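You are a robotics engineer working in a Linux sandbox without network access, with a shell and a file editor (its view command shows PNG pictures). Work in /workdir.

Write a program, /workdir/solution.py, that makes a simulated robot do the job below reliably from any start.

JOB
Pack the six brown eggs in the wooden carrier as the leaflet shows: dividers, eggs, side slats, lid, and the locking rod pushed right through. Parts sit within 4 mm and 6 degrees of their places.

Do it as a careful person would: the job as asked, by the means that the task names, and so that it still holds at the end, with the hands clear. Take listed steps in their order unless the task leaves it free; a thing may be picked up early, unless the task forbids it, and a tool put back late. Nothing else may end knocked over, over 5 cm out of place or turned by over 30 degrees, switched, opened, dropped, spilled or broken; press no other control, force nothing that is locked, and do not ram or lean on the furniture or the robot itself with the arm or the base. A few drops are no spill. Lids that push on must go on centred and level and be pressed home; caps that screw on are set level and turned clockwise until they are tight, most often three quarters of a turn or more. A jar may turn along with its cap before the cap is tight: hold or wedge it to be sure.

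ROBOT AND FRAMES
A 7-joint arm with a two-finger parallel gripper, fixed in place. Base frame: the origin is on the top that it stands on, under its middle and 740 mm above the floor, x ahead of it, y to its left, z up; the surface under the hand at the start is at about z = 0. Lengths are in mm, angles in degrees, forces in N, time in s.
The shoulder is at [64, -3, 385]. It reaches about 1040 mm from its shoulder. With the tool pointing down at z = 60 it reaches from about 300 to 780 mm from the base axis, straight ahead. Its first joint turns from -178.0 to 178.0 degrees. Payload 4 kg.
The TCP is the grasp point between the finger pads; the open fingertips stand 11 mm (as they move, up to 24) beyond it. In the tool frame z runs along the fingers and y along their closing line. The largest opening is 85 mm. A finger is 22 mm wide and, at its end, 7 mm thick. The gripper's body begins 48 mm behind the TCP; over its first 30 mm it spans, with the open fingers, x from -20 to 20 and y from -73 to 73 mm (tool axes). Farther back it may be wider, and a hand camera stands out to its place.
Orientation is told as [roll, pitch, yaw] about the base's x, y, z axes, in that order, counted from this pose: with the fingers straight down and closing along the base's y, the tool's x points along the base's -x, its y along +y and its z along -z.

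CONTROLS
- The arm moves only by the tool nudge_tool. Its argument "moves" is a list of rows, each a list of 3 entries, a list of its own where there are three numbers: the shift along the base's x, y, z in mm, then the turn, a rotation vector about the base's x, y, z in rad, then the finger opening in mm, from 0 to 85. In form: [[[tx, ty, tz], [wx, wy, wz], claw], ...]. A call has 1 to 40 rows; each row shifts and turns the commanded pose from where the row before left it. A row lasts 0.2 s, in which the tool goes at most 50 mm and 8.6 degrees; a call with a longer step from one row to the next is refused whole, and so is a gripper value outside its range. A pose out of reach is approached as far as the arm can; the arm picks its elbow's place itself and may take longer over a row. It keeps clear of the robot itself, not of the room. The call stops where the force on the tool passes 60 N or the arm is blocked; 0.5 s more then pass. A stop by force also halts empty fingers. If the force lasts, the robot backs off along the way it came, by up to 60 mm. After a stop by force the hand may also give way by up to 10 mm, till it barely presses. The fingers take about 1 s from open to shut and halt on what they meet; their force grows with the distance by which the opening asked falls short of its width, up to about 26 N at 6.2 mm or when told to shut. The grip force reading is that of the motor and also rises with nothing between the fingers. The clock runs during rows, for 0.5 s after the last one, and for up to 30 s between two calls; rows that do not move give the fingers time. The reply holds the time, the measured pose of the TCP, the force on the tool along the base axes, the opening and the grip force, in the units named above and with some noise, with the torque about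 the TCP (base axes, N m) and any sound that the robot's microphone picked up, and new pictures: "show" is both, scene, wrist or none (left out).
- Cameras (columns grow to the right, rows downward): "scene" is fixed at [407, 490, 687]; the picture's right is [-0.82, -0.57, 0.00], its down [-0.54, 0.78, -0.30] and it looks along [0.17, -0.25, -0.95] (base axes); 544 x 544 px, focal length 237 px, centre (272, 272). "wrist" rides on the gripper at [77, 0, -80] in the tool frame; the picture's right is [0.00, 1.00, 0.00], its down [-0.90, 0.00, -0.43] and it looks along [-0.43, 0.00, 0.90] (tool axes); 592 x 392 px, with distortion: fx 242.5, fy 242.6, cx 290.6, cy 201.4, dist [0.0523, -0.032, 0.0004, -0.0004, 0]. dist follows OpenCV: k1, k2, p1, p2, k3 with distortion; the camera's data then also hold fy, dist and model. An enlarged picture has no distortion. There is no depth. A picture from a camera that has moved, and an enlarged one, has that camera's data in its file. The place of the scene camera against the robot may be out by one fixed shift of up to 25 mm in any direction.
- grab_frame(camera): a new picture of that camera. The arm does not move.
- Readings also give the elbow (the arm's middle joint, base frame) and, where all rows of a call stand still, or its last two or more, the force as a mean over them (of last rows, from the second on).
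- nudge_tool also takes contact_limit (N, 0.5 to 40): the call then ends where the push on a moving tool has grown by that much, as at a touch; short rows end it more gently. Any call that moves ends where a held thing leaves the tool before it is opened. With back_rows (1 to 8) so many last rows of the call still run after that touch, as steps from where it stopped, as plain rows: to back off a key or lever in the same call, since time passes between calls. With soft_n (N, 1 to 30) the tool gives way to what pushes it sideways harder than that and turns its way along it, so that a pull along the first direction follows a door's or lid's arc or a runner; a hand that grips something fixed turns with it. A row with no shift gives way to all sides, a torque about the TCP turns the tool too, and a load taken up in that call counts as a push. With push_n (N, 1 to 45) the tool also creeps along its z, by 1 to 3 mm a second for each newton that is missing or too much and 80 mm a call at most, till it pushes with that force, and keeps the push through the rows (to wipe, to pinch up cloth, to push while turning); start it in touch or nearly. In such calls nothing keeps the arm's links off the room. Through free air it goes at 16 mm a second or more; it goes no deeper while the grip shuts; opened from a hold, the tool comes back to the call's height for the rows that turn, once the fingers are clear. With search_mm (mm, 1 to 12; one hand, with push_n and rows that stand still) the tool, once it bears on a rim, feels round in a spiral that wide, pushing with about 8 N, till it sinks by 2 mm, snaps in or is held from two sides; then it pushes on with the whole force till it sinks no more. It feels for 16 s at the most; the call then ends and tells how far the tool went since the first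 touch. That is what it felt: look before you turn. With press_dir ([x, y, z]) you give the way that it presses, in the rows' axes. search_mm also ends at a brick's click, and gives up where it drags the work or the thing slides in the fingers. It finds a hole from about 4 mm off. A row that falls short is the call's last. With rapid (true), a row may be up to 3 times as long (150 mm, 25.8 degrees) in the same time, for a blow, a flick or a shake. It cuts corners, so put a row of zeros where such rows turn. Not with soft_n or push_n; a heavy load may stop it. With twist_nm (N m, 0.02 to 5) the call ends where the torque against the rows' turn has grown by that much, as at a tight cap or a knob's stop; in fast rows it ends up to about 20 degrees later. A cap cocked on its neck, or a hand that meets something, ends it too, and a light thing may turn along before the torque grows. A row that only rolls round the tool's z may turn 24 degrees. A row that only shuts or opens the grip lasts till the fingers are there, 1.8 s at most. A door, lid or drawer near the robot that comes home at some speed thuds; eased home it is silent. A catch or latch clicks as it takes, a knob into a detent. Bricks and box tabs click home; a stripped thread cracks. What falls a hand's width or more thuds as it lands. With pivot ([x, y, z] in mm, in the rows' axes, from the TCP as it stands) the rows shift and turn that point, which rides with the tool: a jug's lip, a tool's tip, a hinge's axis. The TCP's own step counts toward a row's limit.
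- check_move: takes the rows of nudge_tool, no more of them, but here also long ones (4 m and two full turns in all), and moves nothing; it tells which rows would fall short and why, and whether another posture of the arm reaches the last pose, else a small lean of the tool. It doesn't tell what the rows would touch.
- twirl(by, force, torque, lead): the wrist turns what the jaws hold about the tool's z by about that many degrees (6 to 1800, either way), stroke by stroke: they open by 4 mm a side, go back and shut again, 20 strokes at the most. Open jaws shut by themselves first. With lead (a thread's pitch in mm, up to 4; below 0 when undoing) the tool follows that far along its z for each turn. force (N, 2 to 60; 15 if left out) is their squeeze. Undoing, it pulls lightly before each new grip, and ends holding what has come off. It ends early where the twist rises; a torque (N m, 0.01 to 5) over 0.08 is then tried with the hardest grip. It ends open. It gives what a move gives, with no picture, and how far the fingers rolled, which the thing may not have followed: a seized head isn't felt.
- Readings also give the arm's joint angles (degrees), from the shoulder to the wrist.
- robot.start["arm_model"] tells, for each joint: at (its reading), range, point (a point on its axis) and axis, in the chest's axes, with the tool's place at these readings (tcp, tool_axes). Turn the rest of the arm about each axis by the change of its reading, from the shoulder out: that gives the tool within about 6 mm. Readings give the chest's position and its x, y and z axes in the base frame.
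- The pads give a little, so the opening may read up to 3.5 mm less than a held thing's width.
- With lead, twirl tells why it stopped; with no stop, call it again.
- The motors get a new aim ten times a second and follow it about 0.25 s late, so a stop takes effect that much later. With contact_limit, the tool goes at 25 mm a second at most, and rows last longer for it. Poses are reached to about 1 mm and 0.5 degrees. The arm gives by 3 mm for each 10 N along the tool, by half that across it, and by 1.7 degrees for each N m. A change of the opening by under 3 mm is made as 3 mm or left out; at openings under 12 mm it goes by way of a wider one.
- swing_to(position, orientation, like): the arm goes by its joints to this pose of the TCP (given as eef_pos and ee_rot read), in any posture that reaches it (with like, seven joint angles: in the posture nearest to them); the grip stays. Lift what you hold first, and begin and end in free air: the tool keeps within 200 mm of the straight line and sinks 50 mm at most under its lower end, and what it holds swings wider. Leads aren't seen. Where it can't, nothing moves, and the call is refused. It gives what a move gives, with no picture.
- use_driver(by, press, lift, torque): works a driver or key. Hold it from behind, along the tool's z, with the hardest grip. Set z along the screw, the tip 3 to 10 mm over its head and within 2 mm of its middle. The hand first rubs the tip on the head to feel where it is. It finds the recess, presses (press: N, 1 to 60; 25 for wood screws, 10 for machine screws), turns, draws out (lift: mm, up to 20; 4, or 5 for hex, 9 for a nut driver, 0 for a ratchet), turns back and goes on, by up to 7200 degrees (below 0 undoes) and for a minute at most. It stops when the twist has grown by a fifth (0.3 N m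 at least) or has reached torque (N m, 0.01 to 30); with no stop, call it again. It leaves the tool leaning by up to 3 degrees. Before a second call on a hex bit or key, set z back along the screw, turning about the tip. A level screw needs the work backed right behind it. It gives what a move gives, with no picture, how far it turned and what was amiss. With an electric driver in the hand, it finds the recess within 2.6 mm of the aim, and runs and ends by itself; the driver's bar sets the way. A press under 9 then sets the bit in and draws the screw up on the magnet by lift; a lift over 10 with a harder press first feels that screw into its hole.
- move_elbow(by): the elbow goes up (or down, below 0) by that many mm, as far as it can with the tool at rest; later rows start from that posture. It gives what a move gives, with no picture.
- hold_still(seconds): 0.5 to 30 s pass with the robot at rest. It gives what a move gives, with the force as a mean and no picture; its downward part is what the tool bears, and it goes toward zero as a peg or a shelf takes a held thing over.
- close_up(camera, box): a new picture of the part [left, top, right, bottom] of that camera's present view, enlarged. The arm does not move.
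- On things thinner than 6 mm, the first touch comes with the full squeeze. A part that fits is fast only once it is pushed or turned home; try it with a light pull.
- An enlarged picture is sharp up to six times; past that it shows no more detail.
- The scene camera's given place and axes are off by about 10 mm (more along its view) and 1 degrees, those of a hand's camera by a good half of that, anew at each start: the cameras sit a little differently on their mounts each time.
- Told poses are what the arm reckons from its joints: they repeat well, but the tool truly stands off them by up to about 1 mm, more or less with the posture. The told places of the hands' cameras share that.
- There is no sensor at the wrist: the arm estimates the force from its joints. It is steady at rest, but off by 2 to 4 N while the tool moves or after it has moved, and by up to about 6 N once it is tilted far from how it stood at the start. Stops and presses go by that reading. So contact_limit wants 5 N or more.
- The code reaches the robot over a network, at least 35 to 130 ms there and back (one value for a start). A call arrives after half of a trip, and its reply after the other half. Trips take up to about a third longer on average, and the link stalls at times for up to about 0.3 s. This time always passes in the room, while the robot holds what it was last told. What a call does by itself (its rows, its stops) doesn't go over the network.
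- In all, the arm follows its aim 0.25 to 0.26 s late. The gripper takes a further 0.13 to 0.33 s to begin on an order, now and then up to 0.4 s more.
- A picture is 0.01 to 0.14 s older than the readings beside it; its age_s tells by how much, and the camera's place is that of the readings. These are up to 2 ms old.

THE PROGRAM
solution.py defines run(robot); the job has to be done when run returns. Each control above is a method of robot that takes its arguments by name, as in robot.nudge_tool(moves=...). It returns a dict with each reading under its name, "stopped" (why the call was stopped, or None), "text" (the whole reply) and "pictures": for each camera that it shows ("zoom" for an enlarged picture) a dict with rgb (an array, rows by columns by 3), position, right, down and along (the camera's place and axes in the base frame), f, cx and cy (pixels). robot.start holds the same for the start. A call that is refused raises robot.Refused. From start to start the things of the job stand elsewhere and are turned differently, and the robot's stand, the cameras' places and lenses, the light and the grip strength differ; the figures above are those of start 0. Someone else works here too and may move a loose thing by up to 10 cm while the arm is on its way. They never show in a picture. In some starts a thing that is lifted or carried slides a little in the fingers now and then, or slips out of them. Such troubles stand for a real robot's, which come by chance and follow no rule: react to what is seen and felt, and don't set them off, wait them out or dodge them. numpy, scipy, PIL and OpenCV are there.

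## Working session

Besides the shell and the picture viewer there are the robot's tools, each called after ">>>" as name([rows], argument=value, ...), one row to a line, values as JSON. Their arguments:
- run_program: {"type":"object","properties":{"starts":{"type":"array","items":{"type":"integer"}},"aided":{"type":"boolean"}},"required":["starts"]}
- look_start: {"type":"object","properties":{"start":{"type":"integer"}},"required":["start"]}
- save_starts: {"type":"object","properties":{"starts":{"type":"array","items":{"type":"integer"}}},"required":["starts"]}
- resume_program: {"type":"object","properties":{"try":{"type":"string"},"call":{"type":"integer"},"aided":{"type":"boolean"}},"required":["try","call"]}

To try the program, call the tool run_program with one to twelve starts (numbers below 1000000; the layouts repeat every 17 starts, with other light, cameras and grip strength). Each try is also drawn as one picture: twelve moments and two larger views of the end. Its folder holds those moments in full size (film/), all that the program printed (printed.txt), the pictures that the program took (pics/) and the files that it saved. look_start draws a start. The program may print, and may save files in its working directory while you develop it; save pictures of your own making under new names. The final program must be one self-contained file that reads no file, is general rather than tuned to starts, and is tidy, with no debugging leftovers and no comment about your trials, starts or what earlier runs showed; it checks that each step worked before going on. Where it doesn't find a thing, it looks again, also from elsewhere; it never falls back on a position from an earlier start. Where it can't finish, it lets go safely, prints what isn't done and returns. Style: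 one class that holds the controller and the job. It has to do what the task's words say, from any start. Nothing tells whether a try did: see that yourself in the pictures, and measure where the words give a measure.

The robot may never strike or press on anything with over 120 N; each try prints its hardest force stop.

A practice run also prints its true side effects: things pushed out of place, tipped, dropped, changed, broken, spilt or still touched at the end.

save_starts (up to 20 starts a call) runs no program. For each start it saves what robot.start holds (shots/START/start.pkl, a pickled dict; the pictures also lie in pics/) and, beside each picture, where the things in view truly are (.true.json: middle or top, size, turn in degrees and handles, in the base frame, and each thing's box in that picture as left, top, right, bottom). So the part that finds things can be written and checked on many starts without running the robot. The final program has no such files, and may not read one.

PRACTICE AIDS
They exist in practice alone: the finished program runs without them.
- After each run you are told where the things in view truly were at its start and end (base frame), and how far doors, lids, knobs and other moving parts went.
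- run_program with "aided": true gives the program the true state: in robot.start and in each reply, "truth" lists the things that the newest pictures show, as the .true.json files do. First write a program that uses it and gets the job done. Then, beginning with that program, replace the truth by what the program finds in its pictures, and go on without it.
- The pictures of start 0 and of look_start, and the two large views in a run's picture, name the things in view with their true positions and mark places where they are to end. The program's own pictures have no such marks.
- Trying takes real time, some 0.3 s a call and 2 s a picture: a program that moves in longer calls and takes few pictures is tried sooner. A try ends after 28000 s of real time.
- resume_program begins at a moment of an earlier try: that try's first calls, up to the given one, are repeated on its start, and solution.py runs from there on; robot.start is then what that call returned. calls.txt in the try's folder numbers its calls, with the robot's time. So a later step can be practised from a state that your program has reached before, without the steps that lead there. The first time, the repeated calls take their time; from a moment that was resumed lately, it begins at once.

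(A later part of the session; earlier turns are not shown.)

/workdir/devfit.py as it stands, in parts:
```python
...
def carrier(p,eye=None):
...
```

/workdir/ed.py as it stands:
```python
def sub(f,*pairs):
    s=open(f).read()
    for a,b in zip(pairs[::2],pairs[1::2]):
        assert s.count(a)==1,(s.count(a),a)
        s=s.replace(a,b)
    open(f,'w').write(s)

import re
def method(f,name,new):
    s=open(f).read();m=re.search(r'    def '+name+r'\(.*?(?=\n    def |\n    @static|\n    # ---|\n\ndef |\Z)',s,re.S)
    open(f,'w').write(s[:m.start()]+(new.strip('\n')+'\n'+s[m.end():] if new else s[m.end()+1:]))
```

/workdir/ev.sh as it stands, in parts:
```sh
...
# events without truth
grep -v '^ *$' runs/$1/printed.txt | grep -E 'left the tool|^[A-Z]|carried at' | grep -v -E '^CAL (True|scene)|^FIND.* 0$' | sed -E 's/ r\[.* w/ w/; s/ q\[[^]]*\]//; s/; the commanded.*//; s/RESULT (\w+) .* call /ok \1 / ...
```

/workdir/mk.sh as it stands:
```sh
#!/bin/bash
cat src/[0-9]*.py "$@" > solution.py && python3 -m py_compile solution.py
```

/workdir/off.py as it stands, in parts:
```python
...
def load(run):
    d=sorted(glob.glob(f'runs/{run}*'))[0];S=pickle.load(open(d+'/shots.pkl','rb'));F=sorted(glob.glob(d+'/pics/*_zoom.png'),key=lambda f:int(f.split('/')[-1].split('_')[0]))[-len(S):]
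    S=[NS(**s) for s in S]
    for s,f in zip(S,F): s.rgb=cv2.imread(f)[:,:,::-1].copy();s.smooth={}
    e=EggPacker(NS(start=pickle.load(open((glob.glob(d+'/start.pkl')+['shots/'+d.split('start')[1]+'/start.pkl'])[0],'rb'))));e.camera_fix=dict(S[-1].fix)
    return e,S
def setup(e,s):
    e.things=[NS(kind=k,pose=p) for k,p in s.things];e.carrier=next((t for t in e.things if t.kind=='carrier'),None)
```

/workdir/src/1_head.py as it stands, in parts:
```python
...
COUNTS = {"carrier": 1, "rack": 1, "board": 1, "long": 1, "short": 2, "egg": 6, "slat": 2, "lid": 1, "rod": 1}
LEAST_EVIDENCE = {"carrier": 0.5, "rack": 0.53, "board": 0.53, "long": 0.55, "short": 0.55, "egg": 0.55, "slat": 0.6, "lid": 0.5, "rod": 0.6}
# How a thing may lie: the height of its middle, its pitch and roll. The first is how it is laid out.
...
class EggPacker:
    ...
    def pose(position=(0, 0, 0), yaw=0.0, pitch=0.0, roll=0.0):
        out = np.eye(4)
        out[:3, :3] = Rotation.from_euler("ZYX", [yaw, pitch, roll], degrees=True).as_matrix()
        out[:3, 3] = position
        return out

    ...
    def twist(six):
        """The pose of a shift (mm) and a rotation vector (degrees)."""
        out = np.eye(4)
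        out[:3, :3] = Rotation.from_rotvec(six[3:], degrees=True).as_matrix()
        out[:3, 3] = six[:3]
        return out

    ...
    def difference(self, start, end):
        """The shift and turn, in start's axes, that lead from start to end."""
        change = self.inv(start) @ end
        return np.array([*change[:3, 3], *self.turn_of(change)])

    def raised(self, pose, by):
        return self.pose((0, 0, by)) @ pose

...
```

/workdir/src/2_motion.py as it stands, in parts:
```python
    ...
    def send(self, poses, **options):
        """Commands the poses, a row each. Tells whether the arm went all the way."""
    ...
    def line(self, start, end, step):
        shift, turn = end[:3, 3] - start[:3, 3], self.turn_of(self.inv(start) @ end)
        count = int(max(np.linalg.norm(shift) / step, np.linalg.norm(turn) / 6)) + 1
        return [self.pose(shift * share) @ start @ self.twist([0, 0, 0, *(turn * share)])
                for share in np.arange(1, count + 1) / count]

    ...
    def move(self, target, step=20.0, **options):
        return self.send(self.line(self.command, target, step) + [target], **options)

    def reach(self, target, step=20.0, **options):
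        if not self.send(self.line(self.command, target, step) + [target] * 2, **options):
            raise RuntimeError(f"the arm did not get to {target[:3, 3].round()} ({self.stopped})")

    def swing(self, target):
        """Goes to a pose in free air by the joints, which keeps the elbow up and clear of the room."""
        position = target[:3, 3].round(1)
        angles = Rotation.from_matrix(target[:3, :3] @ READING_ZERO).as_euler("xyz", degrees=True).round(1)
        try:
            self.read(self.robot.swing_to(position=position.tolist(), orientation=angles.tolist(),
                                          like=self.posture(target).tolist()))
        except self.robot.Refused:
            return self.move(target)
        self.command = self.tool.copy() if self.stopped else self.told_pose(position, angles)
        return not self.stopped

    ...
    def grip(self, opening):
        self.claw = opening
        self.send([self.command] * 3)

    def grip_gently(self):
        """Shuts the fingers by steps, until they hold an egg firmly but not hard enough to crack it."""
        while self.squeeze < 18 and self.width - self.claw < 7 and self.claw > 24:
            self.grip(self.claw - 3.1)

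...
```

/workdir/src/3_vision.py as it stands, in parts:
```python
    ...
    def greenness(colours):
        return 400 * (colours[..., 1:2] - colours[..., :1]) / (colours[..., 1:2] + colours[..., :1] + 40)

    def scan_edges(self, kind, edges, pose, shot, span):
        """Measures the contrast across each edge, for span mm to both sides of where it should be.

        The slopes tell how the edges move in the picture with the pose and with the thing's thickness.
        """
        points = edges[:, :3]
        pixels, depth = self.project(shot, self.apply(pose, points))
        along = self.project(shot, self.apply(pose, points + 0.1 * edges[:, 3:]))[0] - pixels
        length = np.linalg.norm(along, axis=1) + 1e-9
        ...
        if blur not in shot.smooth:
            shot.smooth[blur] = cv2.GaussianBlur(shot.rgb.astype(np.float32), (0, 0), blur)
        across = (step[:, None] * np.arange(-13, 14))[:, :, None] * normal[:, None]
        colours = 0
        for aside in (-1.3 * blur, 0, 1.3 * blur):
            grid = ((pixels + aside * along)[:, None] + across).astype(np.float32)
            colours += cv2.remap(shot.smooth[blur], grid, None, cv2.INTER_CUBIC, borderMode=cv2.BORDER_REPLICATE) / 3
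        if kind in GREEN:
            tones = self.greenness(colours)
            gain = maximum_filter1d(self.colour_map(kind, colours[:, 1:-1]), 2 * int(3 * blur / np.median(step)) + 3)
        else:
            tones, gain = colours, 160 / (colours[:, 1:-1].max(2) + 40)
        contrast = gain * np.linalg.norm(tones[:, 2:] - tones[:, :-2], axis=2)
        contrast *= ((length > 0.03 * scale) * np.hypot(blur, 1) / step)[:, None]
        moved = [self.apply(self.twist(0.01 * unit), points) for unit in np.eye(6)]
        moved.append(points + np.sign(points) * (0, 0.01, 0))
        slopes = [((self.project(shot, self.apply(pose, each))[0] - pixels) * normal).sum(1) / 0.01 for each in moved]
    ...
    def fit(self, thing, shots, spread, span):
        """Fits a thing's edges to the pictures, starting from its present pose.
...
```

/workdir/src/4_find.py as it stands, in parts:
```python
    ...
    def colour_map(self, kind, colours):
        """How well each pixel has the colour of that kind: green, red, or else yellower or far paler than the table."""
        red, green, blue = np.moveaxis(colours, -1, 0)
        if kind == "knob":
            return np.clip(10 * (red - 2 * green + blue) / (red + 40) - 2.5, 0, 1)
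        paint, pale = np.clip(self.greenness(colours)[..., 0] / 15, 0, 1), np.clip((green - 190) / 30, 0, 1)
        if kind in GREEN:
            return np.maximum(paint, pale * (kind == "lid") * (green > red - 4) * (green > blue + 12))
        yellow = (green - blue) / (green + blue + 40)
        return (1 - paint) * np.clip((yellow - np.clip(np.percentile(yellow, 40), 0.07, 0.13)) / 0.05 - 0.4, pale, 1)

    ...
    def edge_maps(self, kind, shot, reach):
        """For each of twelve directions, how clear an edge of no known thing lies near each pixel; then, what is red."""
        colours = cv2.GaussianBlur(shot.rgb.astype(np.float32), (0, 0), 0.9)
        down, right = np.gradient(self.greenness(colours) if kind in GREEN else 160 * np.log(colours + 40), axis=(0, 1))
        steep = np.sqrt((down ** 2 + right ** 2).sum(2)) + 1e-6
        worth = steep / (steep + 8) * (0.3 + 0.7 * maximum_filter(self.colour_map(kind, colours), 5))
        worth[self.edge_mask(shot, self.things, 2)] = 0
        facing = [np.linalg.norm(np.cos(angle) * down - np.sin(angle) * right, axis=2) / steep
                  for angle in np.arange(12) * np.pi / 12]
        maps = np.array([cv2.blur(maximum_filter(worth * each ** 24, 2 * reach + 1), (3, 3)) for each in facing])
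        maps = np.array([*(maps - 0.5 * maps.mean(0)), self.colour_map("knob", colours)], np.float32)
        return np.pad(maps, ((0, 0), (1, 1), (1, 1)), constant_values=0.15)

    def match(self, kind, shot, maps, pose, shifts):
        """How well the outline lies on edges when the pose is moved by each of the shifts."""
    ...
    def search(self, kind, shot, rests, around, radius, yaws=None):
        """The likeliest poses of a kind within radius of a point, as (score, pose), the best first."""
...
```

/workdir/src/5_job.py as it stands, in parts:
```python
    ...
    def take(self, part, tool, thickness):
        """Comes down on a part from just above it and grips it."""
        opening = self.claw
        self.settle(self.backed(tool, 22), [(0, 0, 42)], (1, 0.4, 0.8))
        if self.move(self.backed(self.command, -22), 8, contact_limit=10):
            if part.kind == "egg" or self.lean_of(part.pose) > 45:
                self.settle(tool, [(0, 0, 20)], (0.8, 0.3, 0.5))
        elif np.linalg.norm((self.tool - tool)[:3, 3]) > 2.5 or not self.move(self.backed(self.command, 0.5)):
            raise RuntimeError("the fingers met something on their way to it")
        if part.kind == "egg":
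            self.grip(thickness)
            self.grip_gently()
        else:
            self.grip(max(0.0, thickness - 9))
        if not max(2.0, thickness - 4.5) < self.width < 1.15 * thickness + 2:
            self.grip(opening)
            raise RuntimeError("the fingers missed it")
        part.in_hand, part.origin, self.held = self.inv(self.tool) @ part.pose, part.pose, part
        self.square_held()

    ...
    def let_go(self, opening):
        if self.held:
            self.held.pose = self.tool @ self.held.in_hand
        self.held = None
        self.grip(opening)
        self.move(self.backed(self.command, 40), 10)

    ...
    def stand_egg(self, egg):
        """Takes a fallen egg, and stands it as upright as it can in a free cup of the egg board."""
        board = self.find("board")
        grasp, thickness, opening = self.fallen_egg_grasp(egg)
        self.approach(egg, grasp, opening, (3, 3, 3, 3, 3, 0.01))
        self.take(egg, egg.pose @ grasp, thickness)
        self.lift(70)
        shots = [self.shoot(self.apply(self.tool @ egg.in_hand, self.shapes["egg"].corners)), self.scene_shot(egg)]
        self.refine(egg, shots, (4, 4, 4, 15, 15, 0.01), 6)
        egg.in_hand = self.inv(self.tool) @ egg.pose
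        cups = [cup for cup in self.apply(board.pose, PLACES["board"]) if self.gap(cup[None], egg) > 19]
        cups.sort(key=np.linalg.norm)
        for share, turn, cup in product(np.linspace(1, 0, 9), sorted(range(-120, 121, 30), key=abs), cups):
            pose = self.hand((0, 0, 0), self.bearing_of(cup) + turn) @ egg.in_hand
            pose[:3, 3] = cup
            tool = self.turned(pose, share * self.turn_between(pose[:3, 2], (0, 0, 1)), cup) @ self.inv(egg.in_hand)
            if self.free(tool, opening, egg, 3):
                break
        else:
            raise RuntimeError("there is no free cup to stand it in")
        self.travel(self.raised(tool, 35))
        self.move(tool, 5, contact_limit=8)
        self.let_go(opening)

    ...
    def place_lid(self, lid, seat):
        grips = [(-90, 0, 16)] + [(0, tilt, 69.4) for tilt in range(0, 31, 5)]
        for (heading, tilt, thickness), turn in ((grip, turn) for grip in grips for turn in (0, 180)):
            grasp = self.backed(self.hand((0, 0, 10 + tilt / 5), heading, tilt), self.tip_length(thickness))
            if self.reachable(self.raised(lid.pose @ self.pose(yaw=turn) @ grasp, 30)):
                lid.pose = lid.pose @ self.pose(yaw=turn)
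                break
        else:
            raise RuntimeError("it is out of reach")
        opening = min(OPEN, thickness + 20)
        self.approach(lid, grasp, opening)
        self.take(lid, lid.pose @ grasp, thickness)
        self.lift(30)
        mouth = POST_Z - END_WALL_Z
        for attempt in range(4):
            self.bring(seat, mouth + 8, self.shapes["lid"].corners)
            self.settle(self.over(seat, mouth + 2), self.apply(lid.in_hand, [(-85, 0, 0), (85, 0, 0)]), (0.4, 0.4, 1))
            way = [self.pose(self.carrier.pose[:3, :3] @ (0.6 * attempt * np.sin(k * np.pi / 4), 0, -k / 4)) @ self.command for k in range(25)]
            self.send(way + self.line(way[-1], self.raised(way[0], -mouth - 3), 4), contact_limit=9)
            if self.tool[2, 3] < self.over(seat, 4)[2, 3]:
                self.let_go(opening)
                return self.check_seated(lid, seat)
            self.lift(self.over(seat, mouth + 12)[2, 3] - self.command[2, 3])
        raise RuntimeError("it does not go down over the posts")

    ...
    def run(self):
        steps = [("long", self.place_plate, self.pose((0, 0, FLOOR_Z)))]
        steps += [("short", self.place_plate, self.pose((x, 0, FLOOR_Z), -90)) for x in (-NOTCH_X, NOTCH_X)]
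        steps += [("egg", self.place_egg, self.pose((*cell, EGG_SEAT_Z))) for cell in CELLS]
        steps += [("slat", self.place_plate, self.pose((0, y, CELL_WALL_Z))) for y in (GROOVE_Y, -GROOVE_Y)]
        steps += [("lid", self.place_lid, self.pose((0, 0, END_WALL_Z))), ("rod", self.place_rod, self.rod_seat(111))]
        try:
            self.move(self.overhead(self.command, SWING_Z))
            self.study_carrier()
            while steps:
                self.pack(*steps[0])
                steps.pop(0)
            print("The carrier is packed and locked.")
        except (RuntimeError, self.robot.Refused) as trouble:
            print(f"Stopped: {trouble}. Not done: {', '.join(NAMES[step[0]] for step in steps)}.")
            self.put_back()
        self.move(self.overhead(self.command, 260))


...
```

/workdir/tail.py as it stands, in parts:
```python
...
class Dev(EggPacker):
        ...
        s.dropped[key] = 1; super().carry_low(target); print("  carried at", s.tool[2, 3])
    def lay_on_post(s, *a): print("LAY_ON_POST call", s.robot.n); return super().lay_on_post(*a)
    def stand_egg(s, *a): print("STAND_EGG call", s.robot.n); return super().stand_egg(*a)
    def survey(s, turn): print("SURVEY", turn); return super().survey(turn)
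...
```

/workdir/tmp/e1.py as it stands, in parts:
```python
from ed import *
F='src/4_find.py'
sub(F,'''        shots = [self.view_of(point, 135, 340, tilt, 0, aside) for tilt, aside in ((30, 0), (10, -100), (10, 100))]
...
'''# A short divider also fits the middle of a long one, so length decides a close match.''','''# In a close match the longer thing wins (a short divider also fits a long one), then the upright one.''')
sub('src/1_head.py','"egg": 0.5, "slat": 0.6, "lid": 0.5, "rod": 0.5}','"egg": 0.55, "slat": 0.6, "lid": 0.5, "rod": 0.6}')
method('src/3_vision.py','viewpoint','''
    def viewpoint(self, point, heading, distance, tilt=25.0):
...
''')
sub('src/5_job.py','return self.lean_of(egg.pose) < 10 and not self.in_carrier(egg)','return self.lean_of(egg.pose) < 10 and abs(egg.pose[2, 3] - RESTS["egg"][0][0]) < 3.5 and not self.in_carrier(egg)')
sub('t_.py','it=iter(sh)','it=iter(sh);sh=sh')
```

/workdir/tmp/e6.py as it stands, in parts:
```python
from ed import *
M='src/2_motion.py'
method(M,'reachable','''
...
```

View /workdir/tmp/m.jpg

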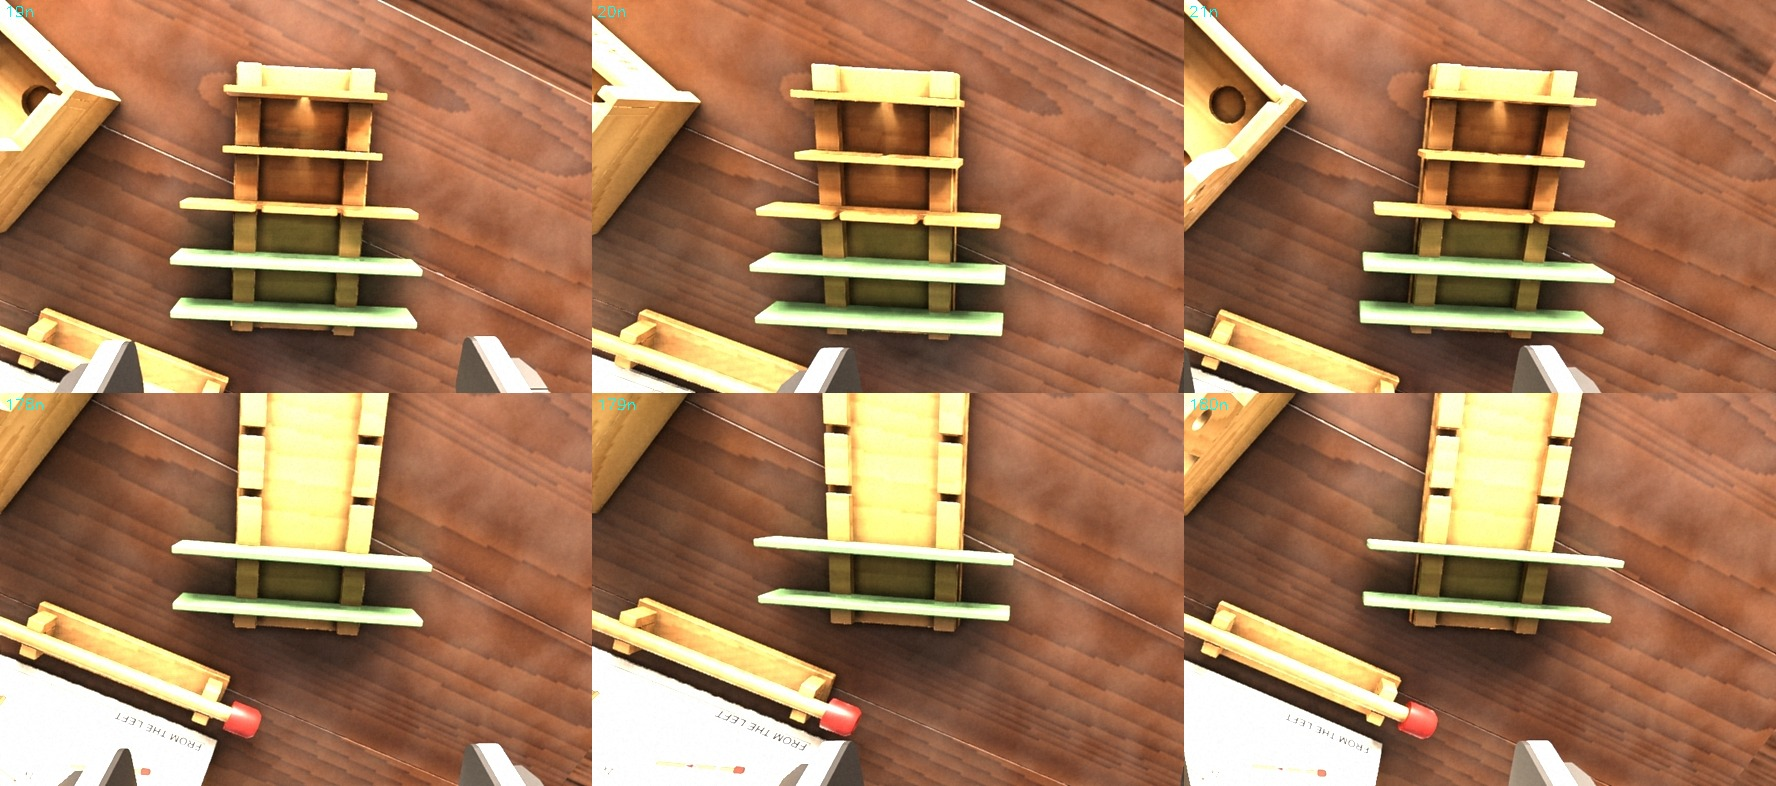

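```bash
cd /workdir && cat > rf.py <<'E'
# rf.py RUNS kinds: refit recorded fits from perturbed start; compare
from off import *
import collections
D=collections.defaultdict(list);rng=np.random.default_rng(0)
for d in sorted(glob.glob('runs/'+sys.argv[1]+'*')):
    e,S=load(d[5:])
    for i,s in enumerate(S):
        for k,T,_ in s.fits[-1:]:
            if k not in sys.argv[2].split(','): continue
            setup(e,s);e.camera_fix=s.fix;c=[t for t in e.things if t.kind==k]
            if not c: continue
            t=min(c,key=lambda t:np.linalg.norm(t.pose[:3,3]-T[:3,3]));t.pose=T@e.twist([*rng.uniform(-1.5,1.5,2),0,0,0,0])
            P,sup=e.fit(t,[s],(3,3,.01,.01,.01,.01),4);D[k,s.camera,bool(s.held)].append([sup,*np.abs(e.difference(T,P)[:2])])
for k,v in sorted(D.items()): v=np.array(v);print(k,len(v),'sup',np.percentile(v[:,0],[0,10,50]),'dx',np.percentile(v[:,1],[50,90]),'dy',np.percentile(v[:,2],[50,90]))
E
python3 rf.py 019 slat,lid; python3 - <<'E'
from ed import *
H,M,V,F,J='src/1_head.py','src/2_motion.py','src/3_vision.py','src/4_find.py','src/5_job.py'
sub(V,'''    def scan_edges(''','''    def green_tones(self, colours):
        """What tells a green part from its ground: mainly its hue, and its brightness where the light bleaches that."""
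        return np.concatenate([self.greenness(colours), 70 * np.log(colours[..., 1:2].clip(0) + 40)], axis=-1)

    def scan_edges(''','tones = self.greenness(colours)','tones = self.green_tones(colours)')
sub(F,'np.gradient(self.greenness(colours) if','np.gradient(self.green_tones(colours) if','pale * (kind == "lid") * (green','pale * (green')
sub(M,'while self.squeeze < 18 and self.width - self.claw < 7 and self.claw > 24:','while self.claw > 24 and self.width - self.claw < (7 if self.squeeze < 17 else 2.5):')
method(M,'reach','''
    def reach(self, target, step=20.0, **options):
        """Moves to a pose that has to be reached. An arm that was pressing on something needs a second go."""
        for _ in range(2):
            if self.send(self.line(self.command, target, step) + [target] * 2, **options):
                return
            if self.stopped:
                break
        raise RuntimeError(f"the arm did not get to {target[:3, 3].round()} ({self.stopped})")

    def ease_down(self, depth, sway):
        """Lowers the tool until it touches, swaying to and fro over the first few millimetres."""
        way = [self.pose(np.sin(k * np.pi / 4) * sway - (0, 0, k / 4)) @ self.command for k in range(25)]
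        self.send(way + self.line(way[-1], self.raised(way[0], -depth), 4), contact_limit=9)
''')
sub(J,'self.grip(thickness)\n','self.grip(thickness - 6)\n','''            way = [self.pose(self.carrier.pose[:3, :3] @ (0.6 * attempt * np.sin(k * np.pi / 4), 0, -k / 4)) @ self.command for k in range(25)]
            self.send(way + self.line(way[-1], self.raised(way[0], -mouth - 3), 4), contact_limit=9)
''','''            self.ease_down(mouth + 3, 0.6 * attempt * self.carrier.pose[:3, 0])
''','''                self.move(tool, 5, contact_limit=8)
        self.let_go(self.width + 10''','''                if self.move(self.raised(tool, 10), 5, contact_limit=8):
                    self.ease_down(10, 1.3 * tool[:3, 1])
        self.let_go(self.width + 10''')
E
python3 rf.py 019 slat,lid; python3 t_.py 019_start17:19,178,181 019_start13:19 | cut -c1-300
```

```text
('lid', 'scene', False) 5 sup [0.74 0.75 0.77] dx [0.17 0.33] dy [0.15 0.61]
('lid', 'scene', True) 10 sup [0.73 0.79 0.89] dx [0.27 0.99] dy [0.15 0.9 ]
('lid', 'wrist', False) 17 sup [0.91 0.93 0.95] dx [0.01 0.03] dy [0.01 0.03]
('lid', 'wrist', True) 20 sup [0.69 0.73 0.92] dx [0.03 0.17] dy [0.04 0.15]
('slat', 'scene', False) 10 sup [0.74 0.75 0.94] dx [0.21 0.96] dy [0.05 0.14]
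('slat', 'scene', True) 32 sup [0.43 0.6  0.88] dx [0.24 0.55] dy [0.11 0.26]
('slat', 'wrist', False) 38 sup [0.52 0.67 0.91] dx [0.03 0.28] dy [0.03 0.38]
('slat', 'wrist', True) 76 sup [0.37 0.52 0.82] dx [0.03 0.2 ] dy [0.05 0.42]
('lid', 'scene', False) 5 sup [0.77 0.77 0.95] dx [0.16 0.3 ] dy [0.14 0.53]
('lid', 'scene', True) 10 sup [0.83 0.85 0.98] dx [0.38 1.21] dy [0.28 1.31]
('lid', 'wrist', False) 17 sup [0.89 0.92 0.98] dx [0.02 0.04] dy [0.04 0.09]
('lid', 'wrist', True) 20 sup [0.72 0.77 0.95] dx [0.07 0.2 ] dy [0.14 0.2 ]
('slat', 'scene', False) 10 sup [0.75 0.82 0.96] dx [0.28 1.01] dy [0.09 0.24]
('slat', 'scene', True) 32 sup [0.46 0.79 0.95] dx [0.21 0.51] dy [0.1  0.51]
('slat', 'wrist', False) 38 sup [0.53 0.77 0.94] dx [0.08 0.51] dy [0.16 0.64]
('slat', 'wrist', True) 76 sup [0.4  0.71 0.85] dx [0.05 0.29] dy [0.09 0.39]
019_start17 19 rack  8s +lo0.83(0.84,1.00)/1 +sh0.83(0.83,1.00)/0 +sl0.80(0.98,0.82)/0 +ra0.72(0.80,0.90)/0 ra0.72(0.80,0.90)/0 +sl0.68(0.98,0.70)/1 +sh0.63(0.64,1.00)/0 sh0.63(0.63,1.00)/41 ra0.52(0.63,0.83)/40 lo0.49(0.81,0.60)/41 ra0.42(0.54,0.77)/80 sh0.42(0.76,0.55)/81
019_start17 178 slat  4s +sl0.88(0.93,0.96)/1 sl0.58(0.69,0.84)/23 sl0.51(0.63,0.80)/31 sl0.39(0.75,0.52)/1 sl0.39(0.75,0.52)/1 sl0.33(0.64,0.52)/11 sl0.23(0.55,0.42)/36
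019_start17 181 slat  4s +sl0.83(0.98,0.85)/0 sl0.83(0.98,0.85)/0 sl0.50(0.69,0.71)/23 sl0.39(0.62,0.62)/45 sl0.39(0.59,0.66)/48 sl0.22(0.76,0.29)/1 sl0.17(0.62,0.27)/20
019_start13 19 rack  8s +sl1.00(1.00,1.00)/0 +sl0.98(0.99,0.99)/0 +lo0.88(0.88,1.00)/1 +sh0.73(0.73,1.00)/1 +ra0.71(0.84,0.85)/0 +sh0.67(0.67,1.00)/0 sh0.65(0.65,1.00)/40 ra0.47(0.62,0.75)/40 ra0.45(0.59,0.75)/79 lo0.39(0.52,0.74)/40 lo0.36(0.48,0.75)/81 ra0.35(0.51,0.68)/72
```

```bash
cd /workdir && python3 - <<'E'
from ed import *
sub('src/4_find.py','(green > blue + 12)','(green > blue + 6)')
sub('src/1_head.py','"slat": 0.6,','"slat": 0.55,')
E
cat > var.py <<'E'
KINDS = ("long", "short", "slat", "lid", "rod")
ORACLE = False
SEED = 0
LOW = False
DROPS = {"long": 0.5, "short": 0.4, "slat": 0.4, "lid": 0.6, "rod": 0.8}
E
./mk.sh tail.py var.py
```

```text
(no output)
```

>>> run_program(starts=[44,45,46,47,48,49], aided=true)

```text
start 44: the program ran to its end; ended at 1844 s after 917 calls; force stops 0; side effects: none; picture: runs/020_start44/film.png
truly, at the start (base frame, mm): egg carrier middle [488.0, 32.0, 64.0], turned 47.0 degrees; long divider middle [332.0, -226.0, 24.0], turned 44.0 degrees; short divider middle [388.0, -283.0, 24.0], turned 44.0 degrees; side slat middle [304.0, -197.0, 26.0], turned 44.0 degrees; short divider middle [360.0, -254.0, 24.0], turned 44.0 degrees; side slat middle [276.0, -169.0, 26.0], turned 44.0 degrees; brown egg middle [692.0, 107.0, 37.0], turned 45.0 degrees; brown egg middle [745.0, 160.0, 37.0], turned 45.0 degrees; brown egg middle [798.0, 213.0, 37.0], turned 45.0 degrees; brown egg middle [745.0, 54.0, 37.0], turned 45.0 degrees; brown egg middle [798.0, 106.0, 37.0], turned 45.0 degrees; brown egg middle [851.0,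 159.0, 37.0], turned 45.0 degrees; carrier lid middle [685.0, 340.0, 15.0], turned 53.0 degrees; locking rod middle [227.0, -60.0, 28.0], turned -21.0 degrees; slotted board middle [332.0, -226.0, 9.0], turned 44.0 degrees; rod rest middle [226.0, -61.0, 15.0], turned 69.0 degrees
truly, at the end (base frame, mm): egg carrier middle [489.0, 32.0, 64.0], turned 47.0 degrees; long divider middle [489.0, 31.0, 26.0], turned 47.0 degrees; short divider middle [509.0, 52.0, 26.0], turned -43.0 degrees; side slat middle [533.0, -9.0, 56.0], turned 47.0 degrees; side slat middle [445.0, 73.0, 56.0], turned 47.0 degrees; brown egg middle [692.0, 107.0, 37.0], turned 45.0 degrees; brown egg middle [745.0, 160.0, 37.0], turned 45.0 degrees; brown egg middle [798.0, 213.0, 37.0], turned 45.0 degrees; brown egg middle [745.0, 54.0, 37.0], turned 45.0 degrees; brown egg middle [798.0, 106.0, 37.0], turned 45.0 degrees; brown egg middle [851.0, 159.0, 37.0], turned 45.0 degrees; carrier lid middle [507.0, 46.0, 120.0], turned 47.0 degrees; locking rod middle [410.0, -53.0, 106.0], turned 176.0 degrees; carrier leaflet middle [386.0, 352.0, 133.0], turned 50.0 degrees; rod rest middle [226.0, -61.0, 15.0], turned 69.0 degrees

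start 45: the program ran to its end; ended at 2197 s after 917 calls; force stops 0; side effects: none; picture: runs/020_start45/film.png
truly, at the start (base frame, mm): egg carrier middle [495.0, 8.0, 64.0], turned 24.0 degrees; long divider middle [337.0, -190.0, 24.0], turned 56.0 degrees; short divider middle [403.0, -235.0, 24.0], turned 56.0 degrees; side slat middle [304.0, -168.0, 26.0], turned 56.0 degrees; short divider middle [370.0, -213.0, 24.0], turned 56.0 degrees; side slat middle [271.0, -145.0, 26.0], turned 56.0 degrees; brown egg middle [690.0, 117.0, 37.0], turned 57.0 degrees; brown egg middle [730.0, 180.0, 37.0], turned 57.0 degrees; brown egg middle [771.0, 243.0, 37.0], turned 57.0 degrees; brown egg middle [753.0, 76.0, 37.0], turned 57.0 degrees; brown egg middle [793.0, 139.0, 37.0], turned 57.0 degrees; brown egg middle [834.0, 202.0, 37.0], turned 57.0 degrees; carrier lid middle [621.0, 311.0, 15.0], turned 46.0 degrees; locking rod middle [186.0, -72.0, 28.0], turned -52.0 degrees; slotted board middle [337.0, -190.0, 9.0], turned 56.0 degrees
truly, at the end (base frame, mm): egg carrier middle [495.0, 8.0, 64.0], turned 24.0 degrees; long divider middle [331.0, -181.0, 20.0], turned 56.0 degrees; side slat middle [519.0, -47.0, 56.0], turned 24.0 degrees; brown egg middle [690.0, 117.0, 37.0], turned 57.0 degrees; brown egg middle [730.0, 180.0, 37.0], turned 57.0 degrees; brown egg middle [771.0, 243.0, 37.0], turned 57.0 degrees; brown egg middle [753.0, 76.0, 37.0], turned 57.0 degrees; brown egg middle [793.0, 139.0, 37.0], turned 57.0 degrees; brown egg middle [834.0, 202.0, 37.0], turned 57.0 degrees; carrier lid middle [496.0, 8.0, 87.0], turned 24.0 degrees; locking rod middle [491.0, 7.0, 109.0], turned 114.0 degrees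; carrier leaflet middle [276.0, 265.0, 133.0], turned 43.0 degrees; slotted board middle [338.0, -191.0, 9.0], turned 56.0 degrees; rod rest middle [185.0, -73.0, 15.0], turned 38.0 degrees; egg board middle [762.0, 159.0, 7.0], turned 57.0 degrees

start 46: the program ran to its end; ended at 1850 s after 742 calls; force stops 0; side effects: none; picture: runs/020_start46/film.png
truly, at the start (base frame, mm): egg carrier middle [468.0, 121.0, 64.0], turned 47.0 degrees; long divider middle [340.0, -176.0, 24.0], turned 59.0 degrees; short divider middle [409.0, -217.0, 24.0], turned 59.0 degrees; side slat middle [305.0, -156.0, 26.0], turned 59.0 degrees; short divider middle [374.0, -196.0, 24.0], turned 59.0 degrees; side slat middle [271.0, -135.0, 26.0], turned 59.0 degrees; brown egg middle [636.0, 167.0, 37.0], turned 45.0 degrees; brown egg middle [689.0, 220.0, 37.0], turned 45.0 degrees; brown egg middle [743.0, 273.0, 37.0], turned 45.0 degrees; brown egg middle [689.0, 114.0, 37.0], turned 45.0 degrees; brown egg middle [742.0, 167.0, 37.0], turned 45.0 degrees; brown egg middle [795.0, 220.0, 37.0], turned 45.0 degrees; carrier lid middle [633.0, 361.0, 15.0], turned 38.0 degrees; locking rod middle [257.0, -40.0, 28.0], turned -45.0 degrees; carrier leaflet middle [268.0, 300.0, 133.0], turned 41.0 degrees; rod rest middle [256.0, -41.0, 15.0], turned 45.0 degrees
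truly, at the end (base frame, mm): egg carrier middle [468.0, 122.0, 64.0], turned 47.0 degrees; side slat middle [424.0, 164.0, 56.0], turned 47.0 degrees; side slat middle [229.0, -119.0, 12.0], turned 47.0 degrees; brown egg middle [636.0, 167.0, 37.0], turned 45.0 degrees; brown egg middle [689.0, 220.0, 37.0], turned 45.0 degrees; brown egg middle [743.0, 273.0, 37.0], turned 45.0 degrees; brown egg middle [689.0, 114.0, 37.0], turned 45.0 degrees; brown egg middle [742.0, 167.0, 37.0], turned 45.0 degrees; brown egg middle [795.0, 220.0, 37.0], turned 45.0 degrees; carrier lid middle [468.0, 122.0, 87.0], turned 46.0 degrees; locking rod middle [465.0, 118.0, 109.0], turned 137.0 degrees; carrier leaflet middle [268.0, 300.0, 133.0], turned 41.0 degrees; rod rest middle [256.0, -41.0, 15.0], turned 45.0 degrees; egg board middle [715.0, 193.0, 7.0], turned 45.0 degrees; slotted board middle [340.0, -176.0, 9.0], turned 59.0 degrees

start 47: the program ran to its end; ended at 906 s after 472 calls; force stops 0; side effects: none; picture: runs/020_start47/film.png
truly, at the start (base frame, mm): egg carrier middle [487.0, 74.0, 64.0], turned 68.0 degrees; long divider middle [300.0, -199.0, 24.0], turned 43.0 degrees; short divider middle [354.0, -258.0, 24.0], turned 43.0 degrees; side slat middle [273.0, -169.0, 26.0], turned 43.0 degrees; short divider middle [327.0, -228.0, 24.0], turned 43.0 degrees; side slat middle [246.0, -140.0, 26.0], turned 43.0 degrees; brown egg middle [665.0, 166.0, 37.0], turned 55.0 degrees; brown egg middle [708.0, 227.0, 37.0], turned 55.0 degrees; brown egg middle [752.0, 288.0, 37.0], turned 55.0 degrees; brown egg middle [726.0, 122.0, 37.0], turned 55.0 degrees; brown egg middle [770.0, 184.0, 37.0], turned 55.0 degrees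; brown egg middle [813.0, 245.0, 37.0], turned 55.0 degrees; carrier lid middle [604.0, 343.0, 15.0], turned 42.0 degrees; locking rod middle [225.0, 14.0, 28.0], turned -48.0 degrees; egg board middle [739.0, 205.0, 7.0], turned 55.0 degrees; slotted board middle [300.0, -199.0, 9.0], turned 43.0 degrees
truly, at the end (base frame, mm): egg carrier middle [487.0, 75.0, 64.0], turned 68.0 degrees; side slat middle [431.0, 98.0, 56.0], turned 69.0 degrees; brown egg middle [665.0, 166.0, 37.0], turned 55.0 degrees; brown egg middle [708.0, 227.0, 37.0], turned 55.0 degrees; brown egg middle [752.0, 288.0, 37.0], turned 55.0 degrees; brown egg middle [726.0, 122.0, 37.0], turned 55.0 degrees; brown egg middle [770.0, 184.0, 37.0], turned 55.0 degrees; brown egg middle [813.0, 245.0, 37.0], turned 55.0 degrees; carrier lid middle [487.0, 75.0, 87.0], turned 68.0 degrees; locking rod middle [485.0, 71.0, 109.0], turned 158.0 degrees; carrier leaflet middle [281.0, 326.0, 133.0], turned 48.0 degrees; rod rest middle [224.0, 13.0, 15.0], turned 42.0 degrees; egg board middle [739.0, 205.0, 7.0], turned 55.0 degrees; slotted board middle [300.0, -199.0, 9.0], turned 43.0 degrees

start 48: the program ran to its end; ended at 957 s after 482 calls; force stops 0; side effects: none; picture: runs/020_start48/film.png
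truly, at the start (base frame, mm): egg carrier middle [480.0, 89.0, 64.0], turned 71.0 degrees; long divider middle [300.0, -210.0, 24.0], turned 55.0 degrees; short divider middle [366.0, -255.0, 24.0], turned 55.0 degrees; side slat middle [267.0, -188.0, 26.0], turned 55.0 degrees; short divider middle [333.0, -233.0, 24.0], turned 55.0 degrees; side slat middle [234.0, -165.0, 26.0], turned 55.0 degrees; brown egg middle [666.0, 166.0, 37.0], turned 55.0 degrees; brown egg middle [709.0, 227.0, 37.0], turned 55.0 degrees; brown egg middle [753.0, 288.0, 37.0], turned 55.0 degrees; brown egg middle [727.0, 122.0, 37.0], turned 55.0 degrees; brown egg middle [771.0, 184.0, 37.0], turned 55.0 degrees; brown egg middle [814.0, 245.0, 37.0], turned 55.0 degrees; carrier lid middle [587.0, 320.0, 15.0], turned 47.0 degrees; locking rod middle [198.0, -43.0, 28.0], turned -55.0 degrees; carrier leaflet middle [258.0, 281.0, 133.0], turned 50.0 degrees; egg board middle [740.0, 205.0, 7.0], turned 55.0 degrees
truly, at the end (base frame, mm): egg carrier middle [479.0, 88.0, 64.0], turned 71.0 degrees; brown egg middle [666.0, 166.0, 37.0], turned 55.0 degrees; brown egg middle [709.0, 227.0, 37.0], turned 55.0 degrees; brown egg middle [753.0, 288.0, 37.0], turned 55.0 degrees; brown egg middle [727.0, 122.0, 37.0], turned 55.0 degrees; brown egg middle [771.0, 184.0, 37.0], turned 55.0 degrees; brown egg middle [814.0, 245.0, 37.0], turned 55.0 degrees; carrier lid middle [480.0, 88.0, 87.0], turned 71.0 degrees; locking rod middle [478.0, 84.0, 109.0], turned 161.0 degrees; carrier leaflet middle [258.0, 281.0, 133.0], turned 50.0 degrees; rod rest middle [197.0, -43.0, 15.0], turned 34.0 degrees; egg board middle [740.0, 205.0, 7.0], turned 55.0 degrees; slotted board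 middle [302.0, -212.0, 9.0], turned 55.0 degrees

start 49: the program ran to its end; ended at 3970 s after 1663 calls; force stops 0; side effects: carrier cross1 on the floor; picture: runs/020_start49/film.png
truly, at the start (base frame, mm): egg carrier middle [488.0, 83.0, 64.0], turned 50.0 degrees; long divider middle [325.0, -191.0, 24.0], turned 39.0 degrees; short divider middle [376.0, -253.0, 24.0], turned 39.0 degrees; side slat middle [300.0, -160.0, 26.0], turned 39.0 degrees; short divider middle [351.0, -222.0, 24.0], turned 39.0 degrees; side slat middle [274.0, -129.0, 26.0], turned 39.0 degrees; brown egg middle [658.0, 166.0, 37.0], turned 37.0 degrees; brown egg middle [718.0, 211.0, 37.0], turned 37.0 degrees; brown egg middle [778.0, 256.0, 37.0], turned 37.0 degrees; brown egg middle [703.0, 106.0, 37.0], turned 37.0 degrees; brown egg middle [763.0, 151.0, 37.0], turned 37.0 degrees; brown egg middle [823.0, 196.0, 37.0], turned 37.0 degrees; carrier lid middle [621.0, 329.0, 15.0], turned 38.0 degrees; locking rod middle [195.0, -125.0, 28.0], turned -45.0 degrees; carrier leaflet middle [258.0, 292.0, 133.0], turned 43.0 degrees
truly, at the end (base frame, mm): egg carrier middle [500.0, 98.0, 64.0], turned 51.0 degrees; short divider middle [973.0, -550.0, -726.0], turned 138.0 degrees; side slat middle [455.0, 136.0, 56.0], turned 51.0 degrees; side slat middle [450.0, -111.0, 3.0], turned -10.0 degrees; brown egg middle [658.0, 166.0, 37.0], turned 35.0 degrees; brown egg middle [718.0, 211.0, 37.0], turned 37.0 degrees; brown egg middle [778.0, 256.0, 37.0], turned 37.0 degrees; brown egg middle [703.0, 106.0, 37.0], turned 37.0 degrees; brown egg middle [763.0, 151.0, 37.0], turned 37.0 degrees; brown egg middle [823.0, 196.0,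 37.0], turned 37.0 degrees; carrier lid middle [501.0, 98.0, 87.0], turned 51.0 degrees; locking rod middle [498.0, 94.0, 109.0], turned 141.0 degrees; carrier leaflet middle [258.0, 292.0, 133.0], turned 43.0 degrees; egg board middle [740.0, 181.0, 7.0], turned 37.0 degrees; slotted board middle [325.0, -191.0, 9.0], turned 39.0 degrees; rod rest middle [193.0, -123.0, 15.0], turned 46.0 degrees
```

```bash
cd /workdir; cat > ev.py <<'E'
# ev.py RUN [max]: compact events, with first true resting place after each drop/trouble
import sys,re,glob
for f in sorted(glob.glob(f'runs/{sys.argv[1]}*/printed.txt')):
    out=[];n=0;want=None
    for l in open(f):
        l=l.rstrip();m=re.match(r' #(\d+)',l)
        if m:
            n=int(m[1])
            if 'left the tool' in l: out.append(f'SLIP@{n}z'+re.search(r'p\[[^,]*,[^,]*, (\d+)',l)[1])
        elif l.startswith('   TRUTH') and want and want in l:
            out.append(re.sub(r'\.0| ','',l[l.index('['):].replace('] ',']y').replace('.0 ','t')));want=None
        elif l.startswith('Trouble'):
            want=l[17:l.index(':')];t=l[l.index(':')+2:]
            if 'dropped' not in t and 'left the tool' not in t: out.append(f'T{n}:'+t.replace('it ','').replace('the ','')[:32])
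        elif l.startswith('RESULT'): out.append(f'+{l.split()[1]}{l.split()[-1]}')
        elif l.startswith('DROP'): out.append(f'DROP {l.split()[1]}@{n}u{l.split()[2]}')
        elif re.match(r'[A-Z]',l) and not re.match(r'CAL (True|scene)|FIND|SURVEY -?30',l):
            out.append(l.replace('LAY_ON_POST call ','LAY').replace('STAND_EGG call ','STAND').replace('SURVEY 0','S').replace('The carrier is packed and locked.','DONE')[:60 if l[:3]!='ERR' else 400])
    print(f[5:16].strip('/'),' '.join(out)[2:int(sys.argv[2]) if len(sys.argv)>2 else 1500])
E
python3 ev.py 020
```

```text
020_start44 CAL False [0. 0. 0. 0. 0. 0.] [491.85  29.72   0.    47.19   +long137 +short180 +short219 SLIP@232z88 DROP slat@294u-0.56 [445,74,78]y47t2 +slat350 +slat391 DROP lid@412u0.91 [507,46,120]y47t20 REFIND carrier S FAILED lid no carrier was found DROP rod@656u0.91 [330,-120,22]y118t86 T706:carrier is no longer where was. REFIND carrier S FAILED rod no carrier was found DONE
020_start45 DROP long@86u0.02 [322,-176,20]y57t90 LAY148 T154:lay where fingers could not get  [330,-181,20]y56t90 LAY180 T186:lay where fingers could not get  LAY212 T220:fingers met something on their w LAY248 T254:lay where fingers could not get  LAY280 T286:lay where fingers could not get  LAY312 T321:fingers met something on their w LAY347 T353:lay where fingers could not get  LAY379 T385:lay where fingers could not get  LAY411 T417:lay where fingers could not get  FAILED long the long divider could not be put in its place DROP short@451u0.02 [406,-237,24]y56t168 +short510 LAY510 T521:fingers met something on their w LAY547 [576,44,175]y-24t88 +short614 +slat654 DROP slat@670u0.98 [538,-96,28]y-54t87 LAY700 +slat780 +lid817 DROP rod@836u0.62 [314,-71,109]y116t90 +rod916 DONE
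020_start46 +long102 +short140 +short179 DROP slat@195u0.13 [425,163,79]y47t6 +slat306 LAY306 DROP slat@320u-0.3 [229,-119,12]y47t59 LAY350 T349:lay where fingers could not get  LAY380 T379:lay where fingers could not get  LAY410 T409:lay where fingers could not get  LAY440 T439:lay where fingers could not get  LAY470 T469:lay where fingers could not get  LAY500 T499:lay where fingers could not get  LAY530 T529:lay where fingers could not get  LAY560 T559:lay where fingers could not get  LAY590 T589:lay where fingers could not get  FAILED slat the side slat could not be put in its place DROP lid@623u-0.3 [467,123,176]y46t0 +lid678 +rod741 DONE
020_start47 +long104 +short143 DROP short@163u0.39 [522,-108,2]y15t90 LAY221 +short298 +slat338 +slat374 +lid408 +rod471 DONE
020_start48 DROP long@80u-0.47 [479,89,176]y96t0 +long168 +short202 DROP short@221u-0.1 [366,-257,24]y55t180 +short279 DROP slat@297u1.08 [423,109,56]y-109t0 +slat324 +slat366 +lid400 +rod481 DONE
020_start49 DROP long@86u1.28 [487,83,26]y50t0 +long146 +short187 DROP short@206u0.45 [973,-550,-726]y138t0 S LAY277 T276:lay where fingers could not get  S REFUSED swing_to {'position': [228.2, -62.3, 253.0], 'orient REFUSED swing_to {'position': [228.2, -62.3, 253.0], 'orient LAY347 T346:lay where fingers could not get  S REFUSED swing_to {'position': [228.2, -62.3, 253.0], 'orient REFUSED swing_to {'position': [228.2, -62.3, 253.0], 'orient LAY420 T419:lay where fingers could not get  S REFUSED swing_to {'position': [240.2, -76.4, 253.5], 'orient REFUSED swing_to {'position': [282.4, -114.6, 255.4], 'orien LAY499 T498:lay where fingers could not get  S REFUSED swing_to {'position': [228.2, -62.3, 253.0], 'orient REFUSED swing_to {'position': [228.2, -62.3, 253.0], 'orient LAY586 T585:lay where fingers could not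 get  S REFUSED swing_to {'position': [226.3, -66.8, 253.0], 'orient REFUSED swing_to {'position': [226.3, -66.8, 253.0], 'orient LAY656 T655:lay where fingers could not get  S REFUSED swing_to {'position': [226.3, -66.8, 253.0], 'orient REFUSED swing_to {'position': [226.3, -66.8, 253.0], 'orient LAY735 T734:lay where fingers could not get  S T803:is no longer where was. LAY829 T828:lay where fingers could not get  FAILED short the short divider could not be put in its place DROP slat@860u0.45 [452,-101,3]y-10t90 +slat924 LAY924 T938:fingers missed it. [451,-107,3]y-10t90 LAY963 T979:fingers missed it. [452,-103,3]y-10t90 LAY1003 T1014:fingers missed it. LAY1038 T1049:fingers
```

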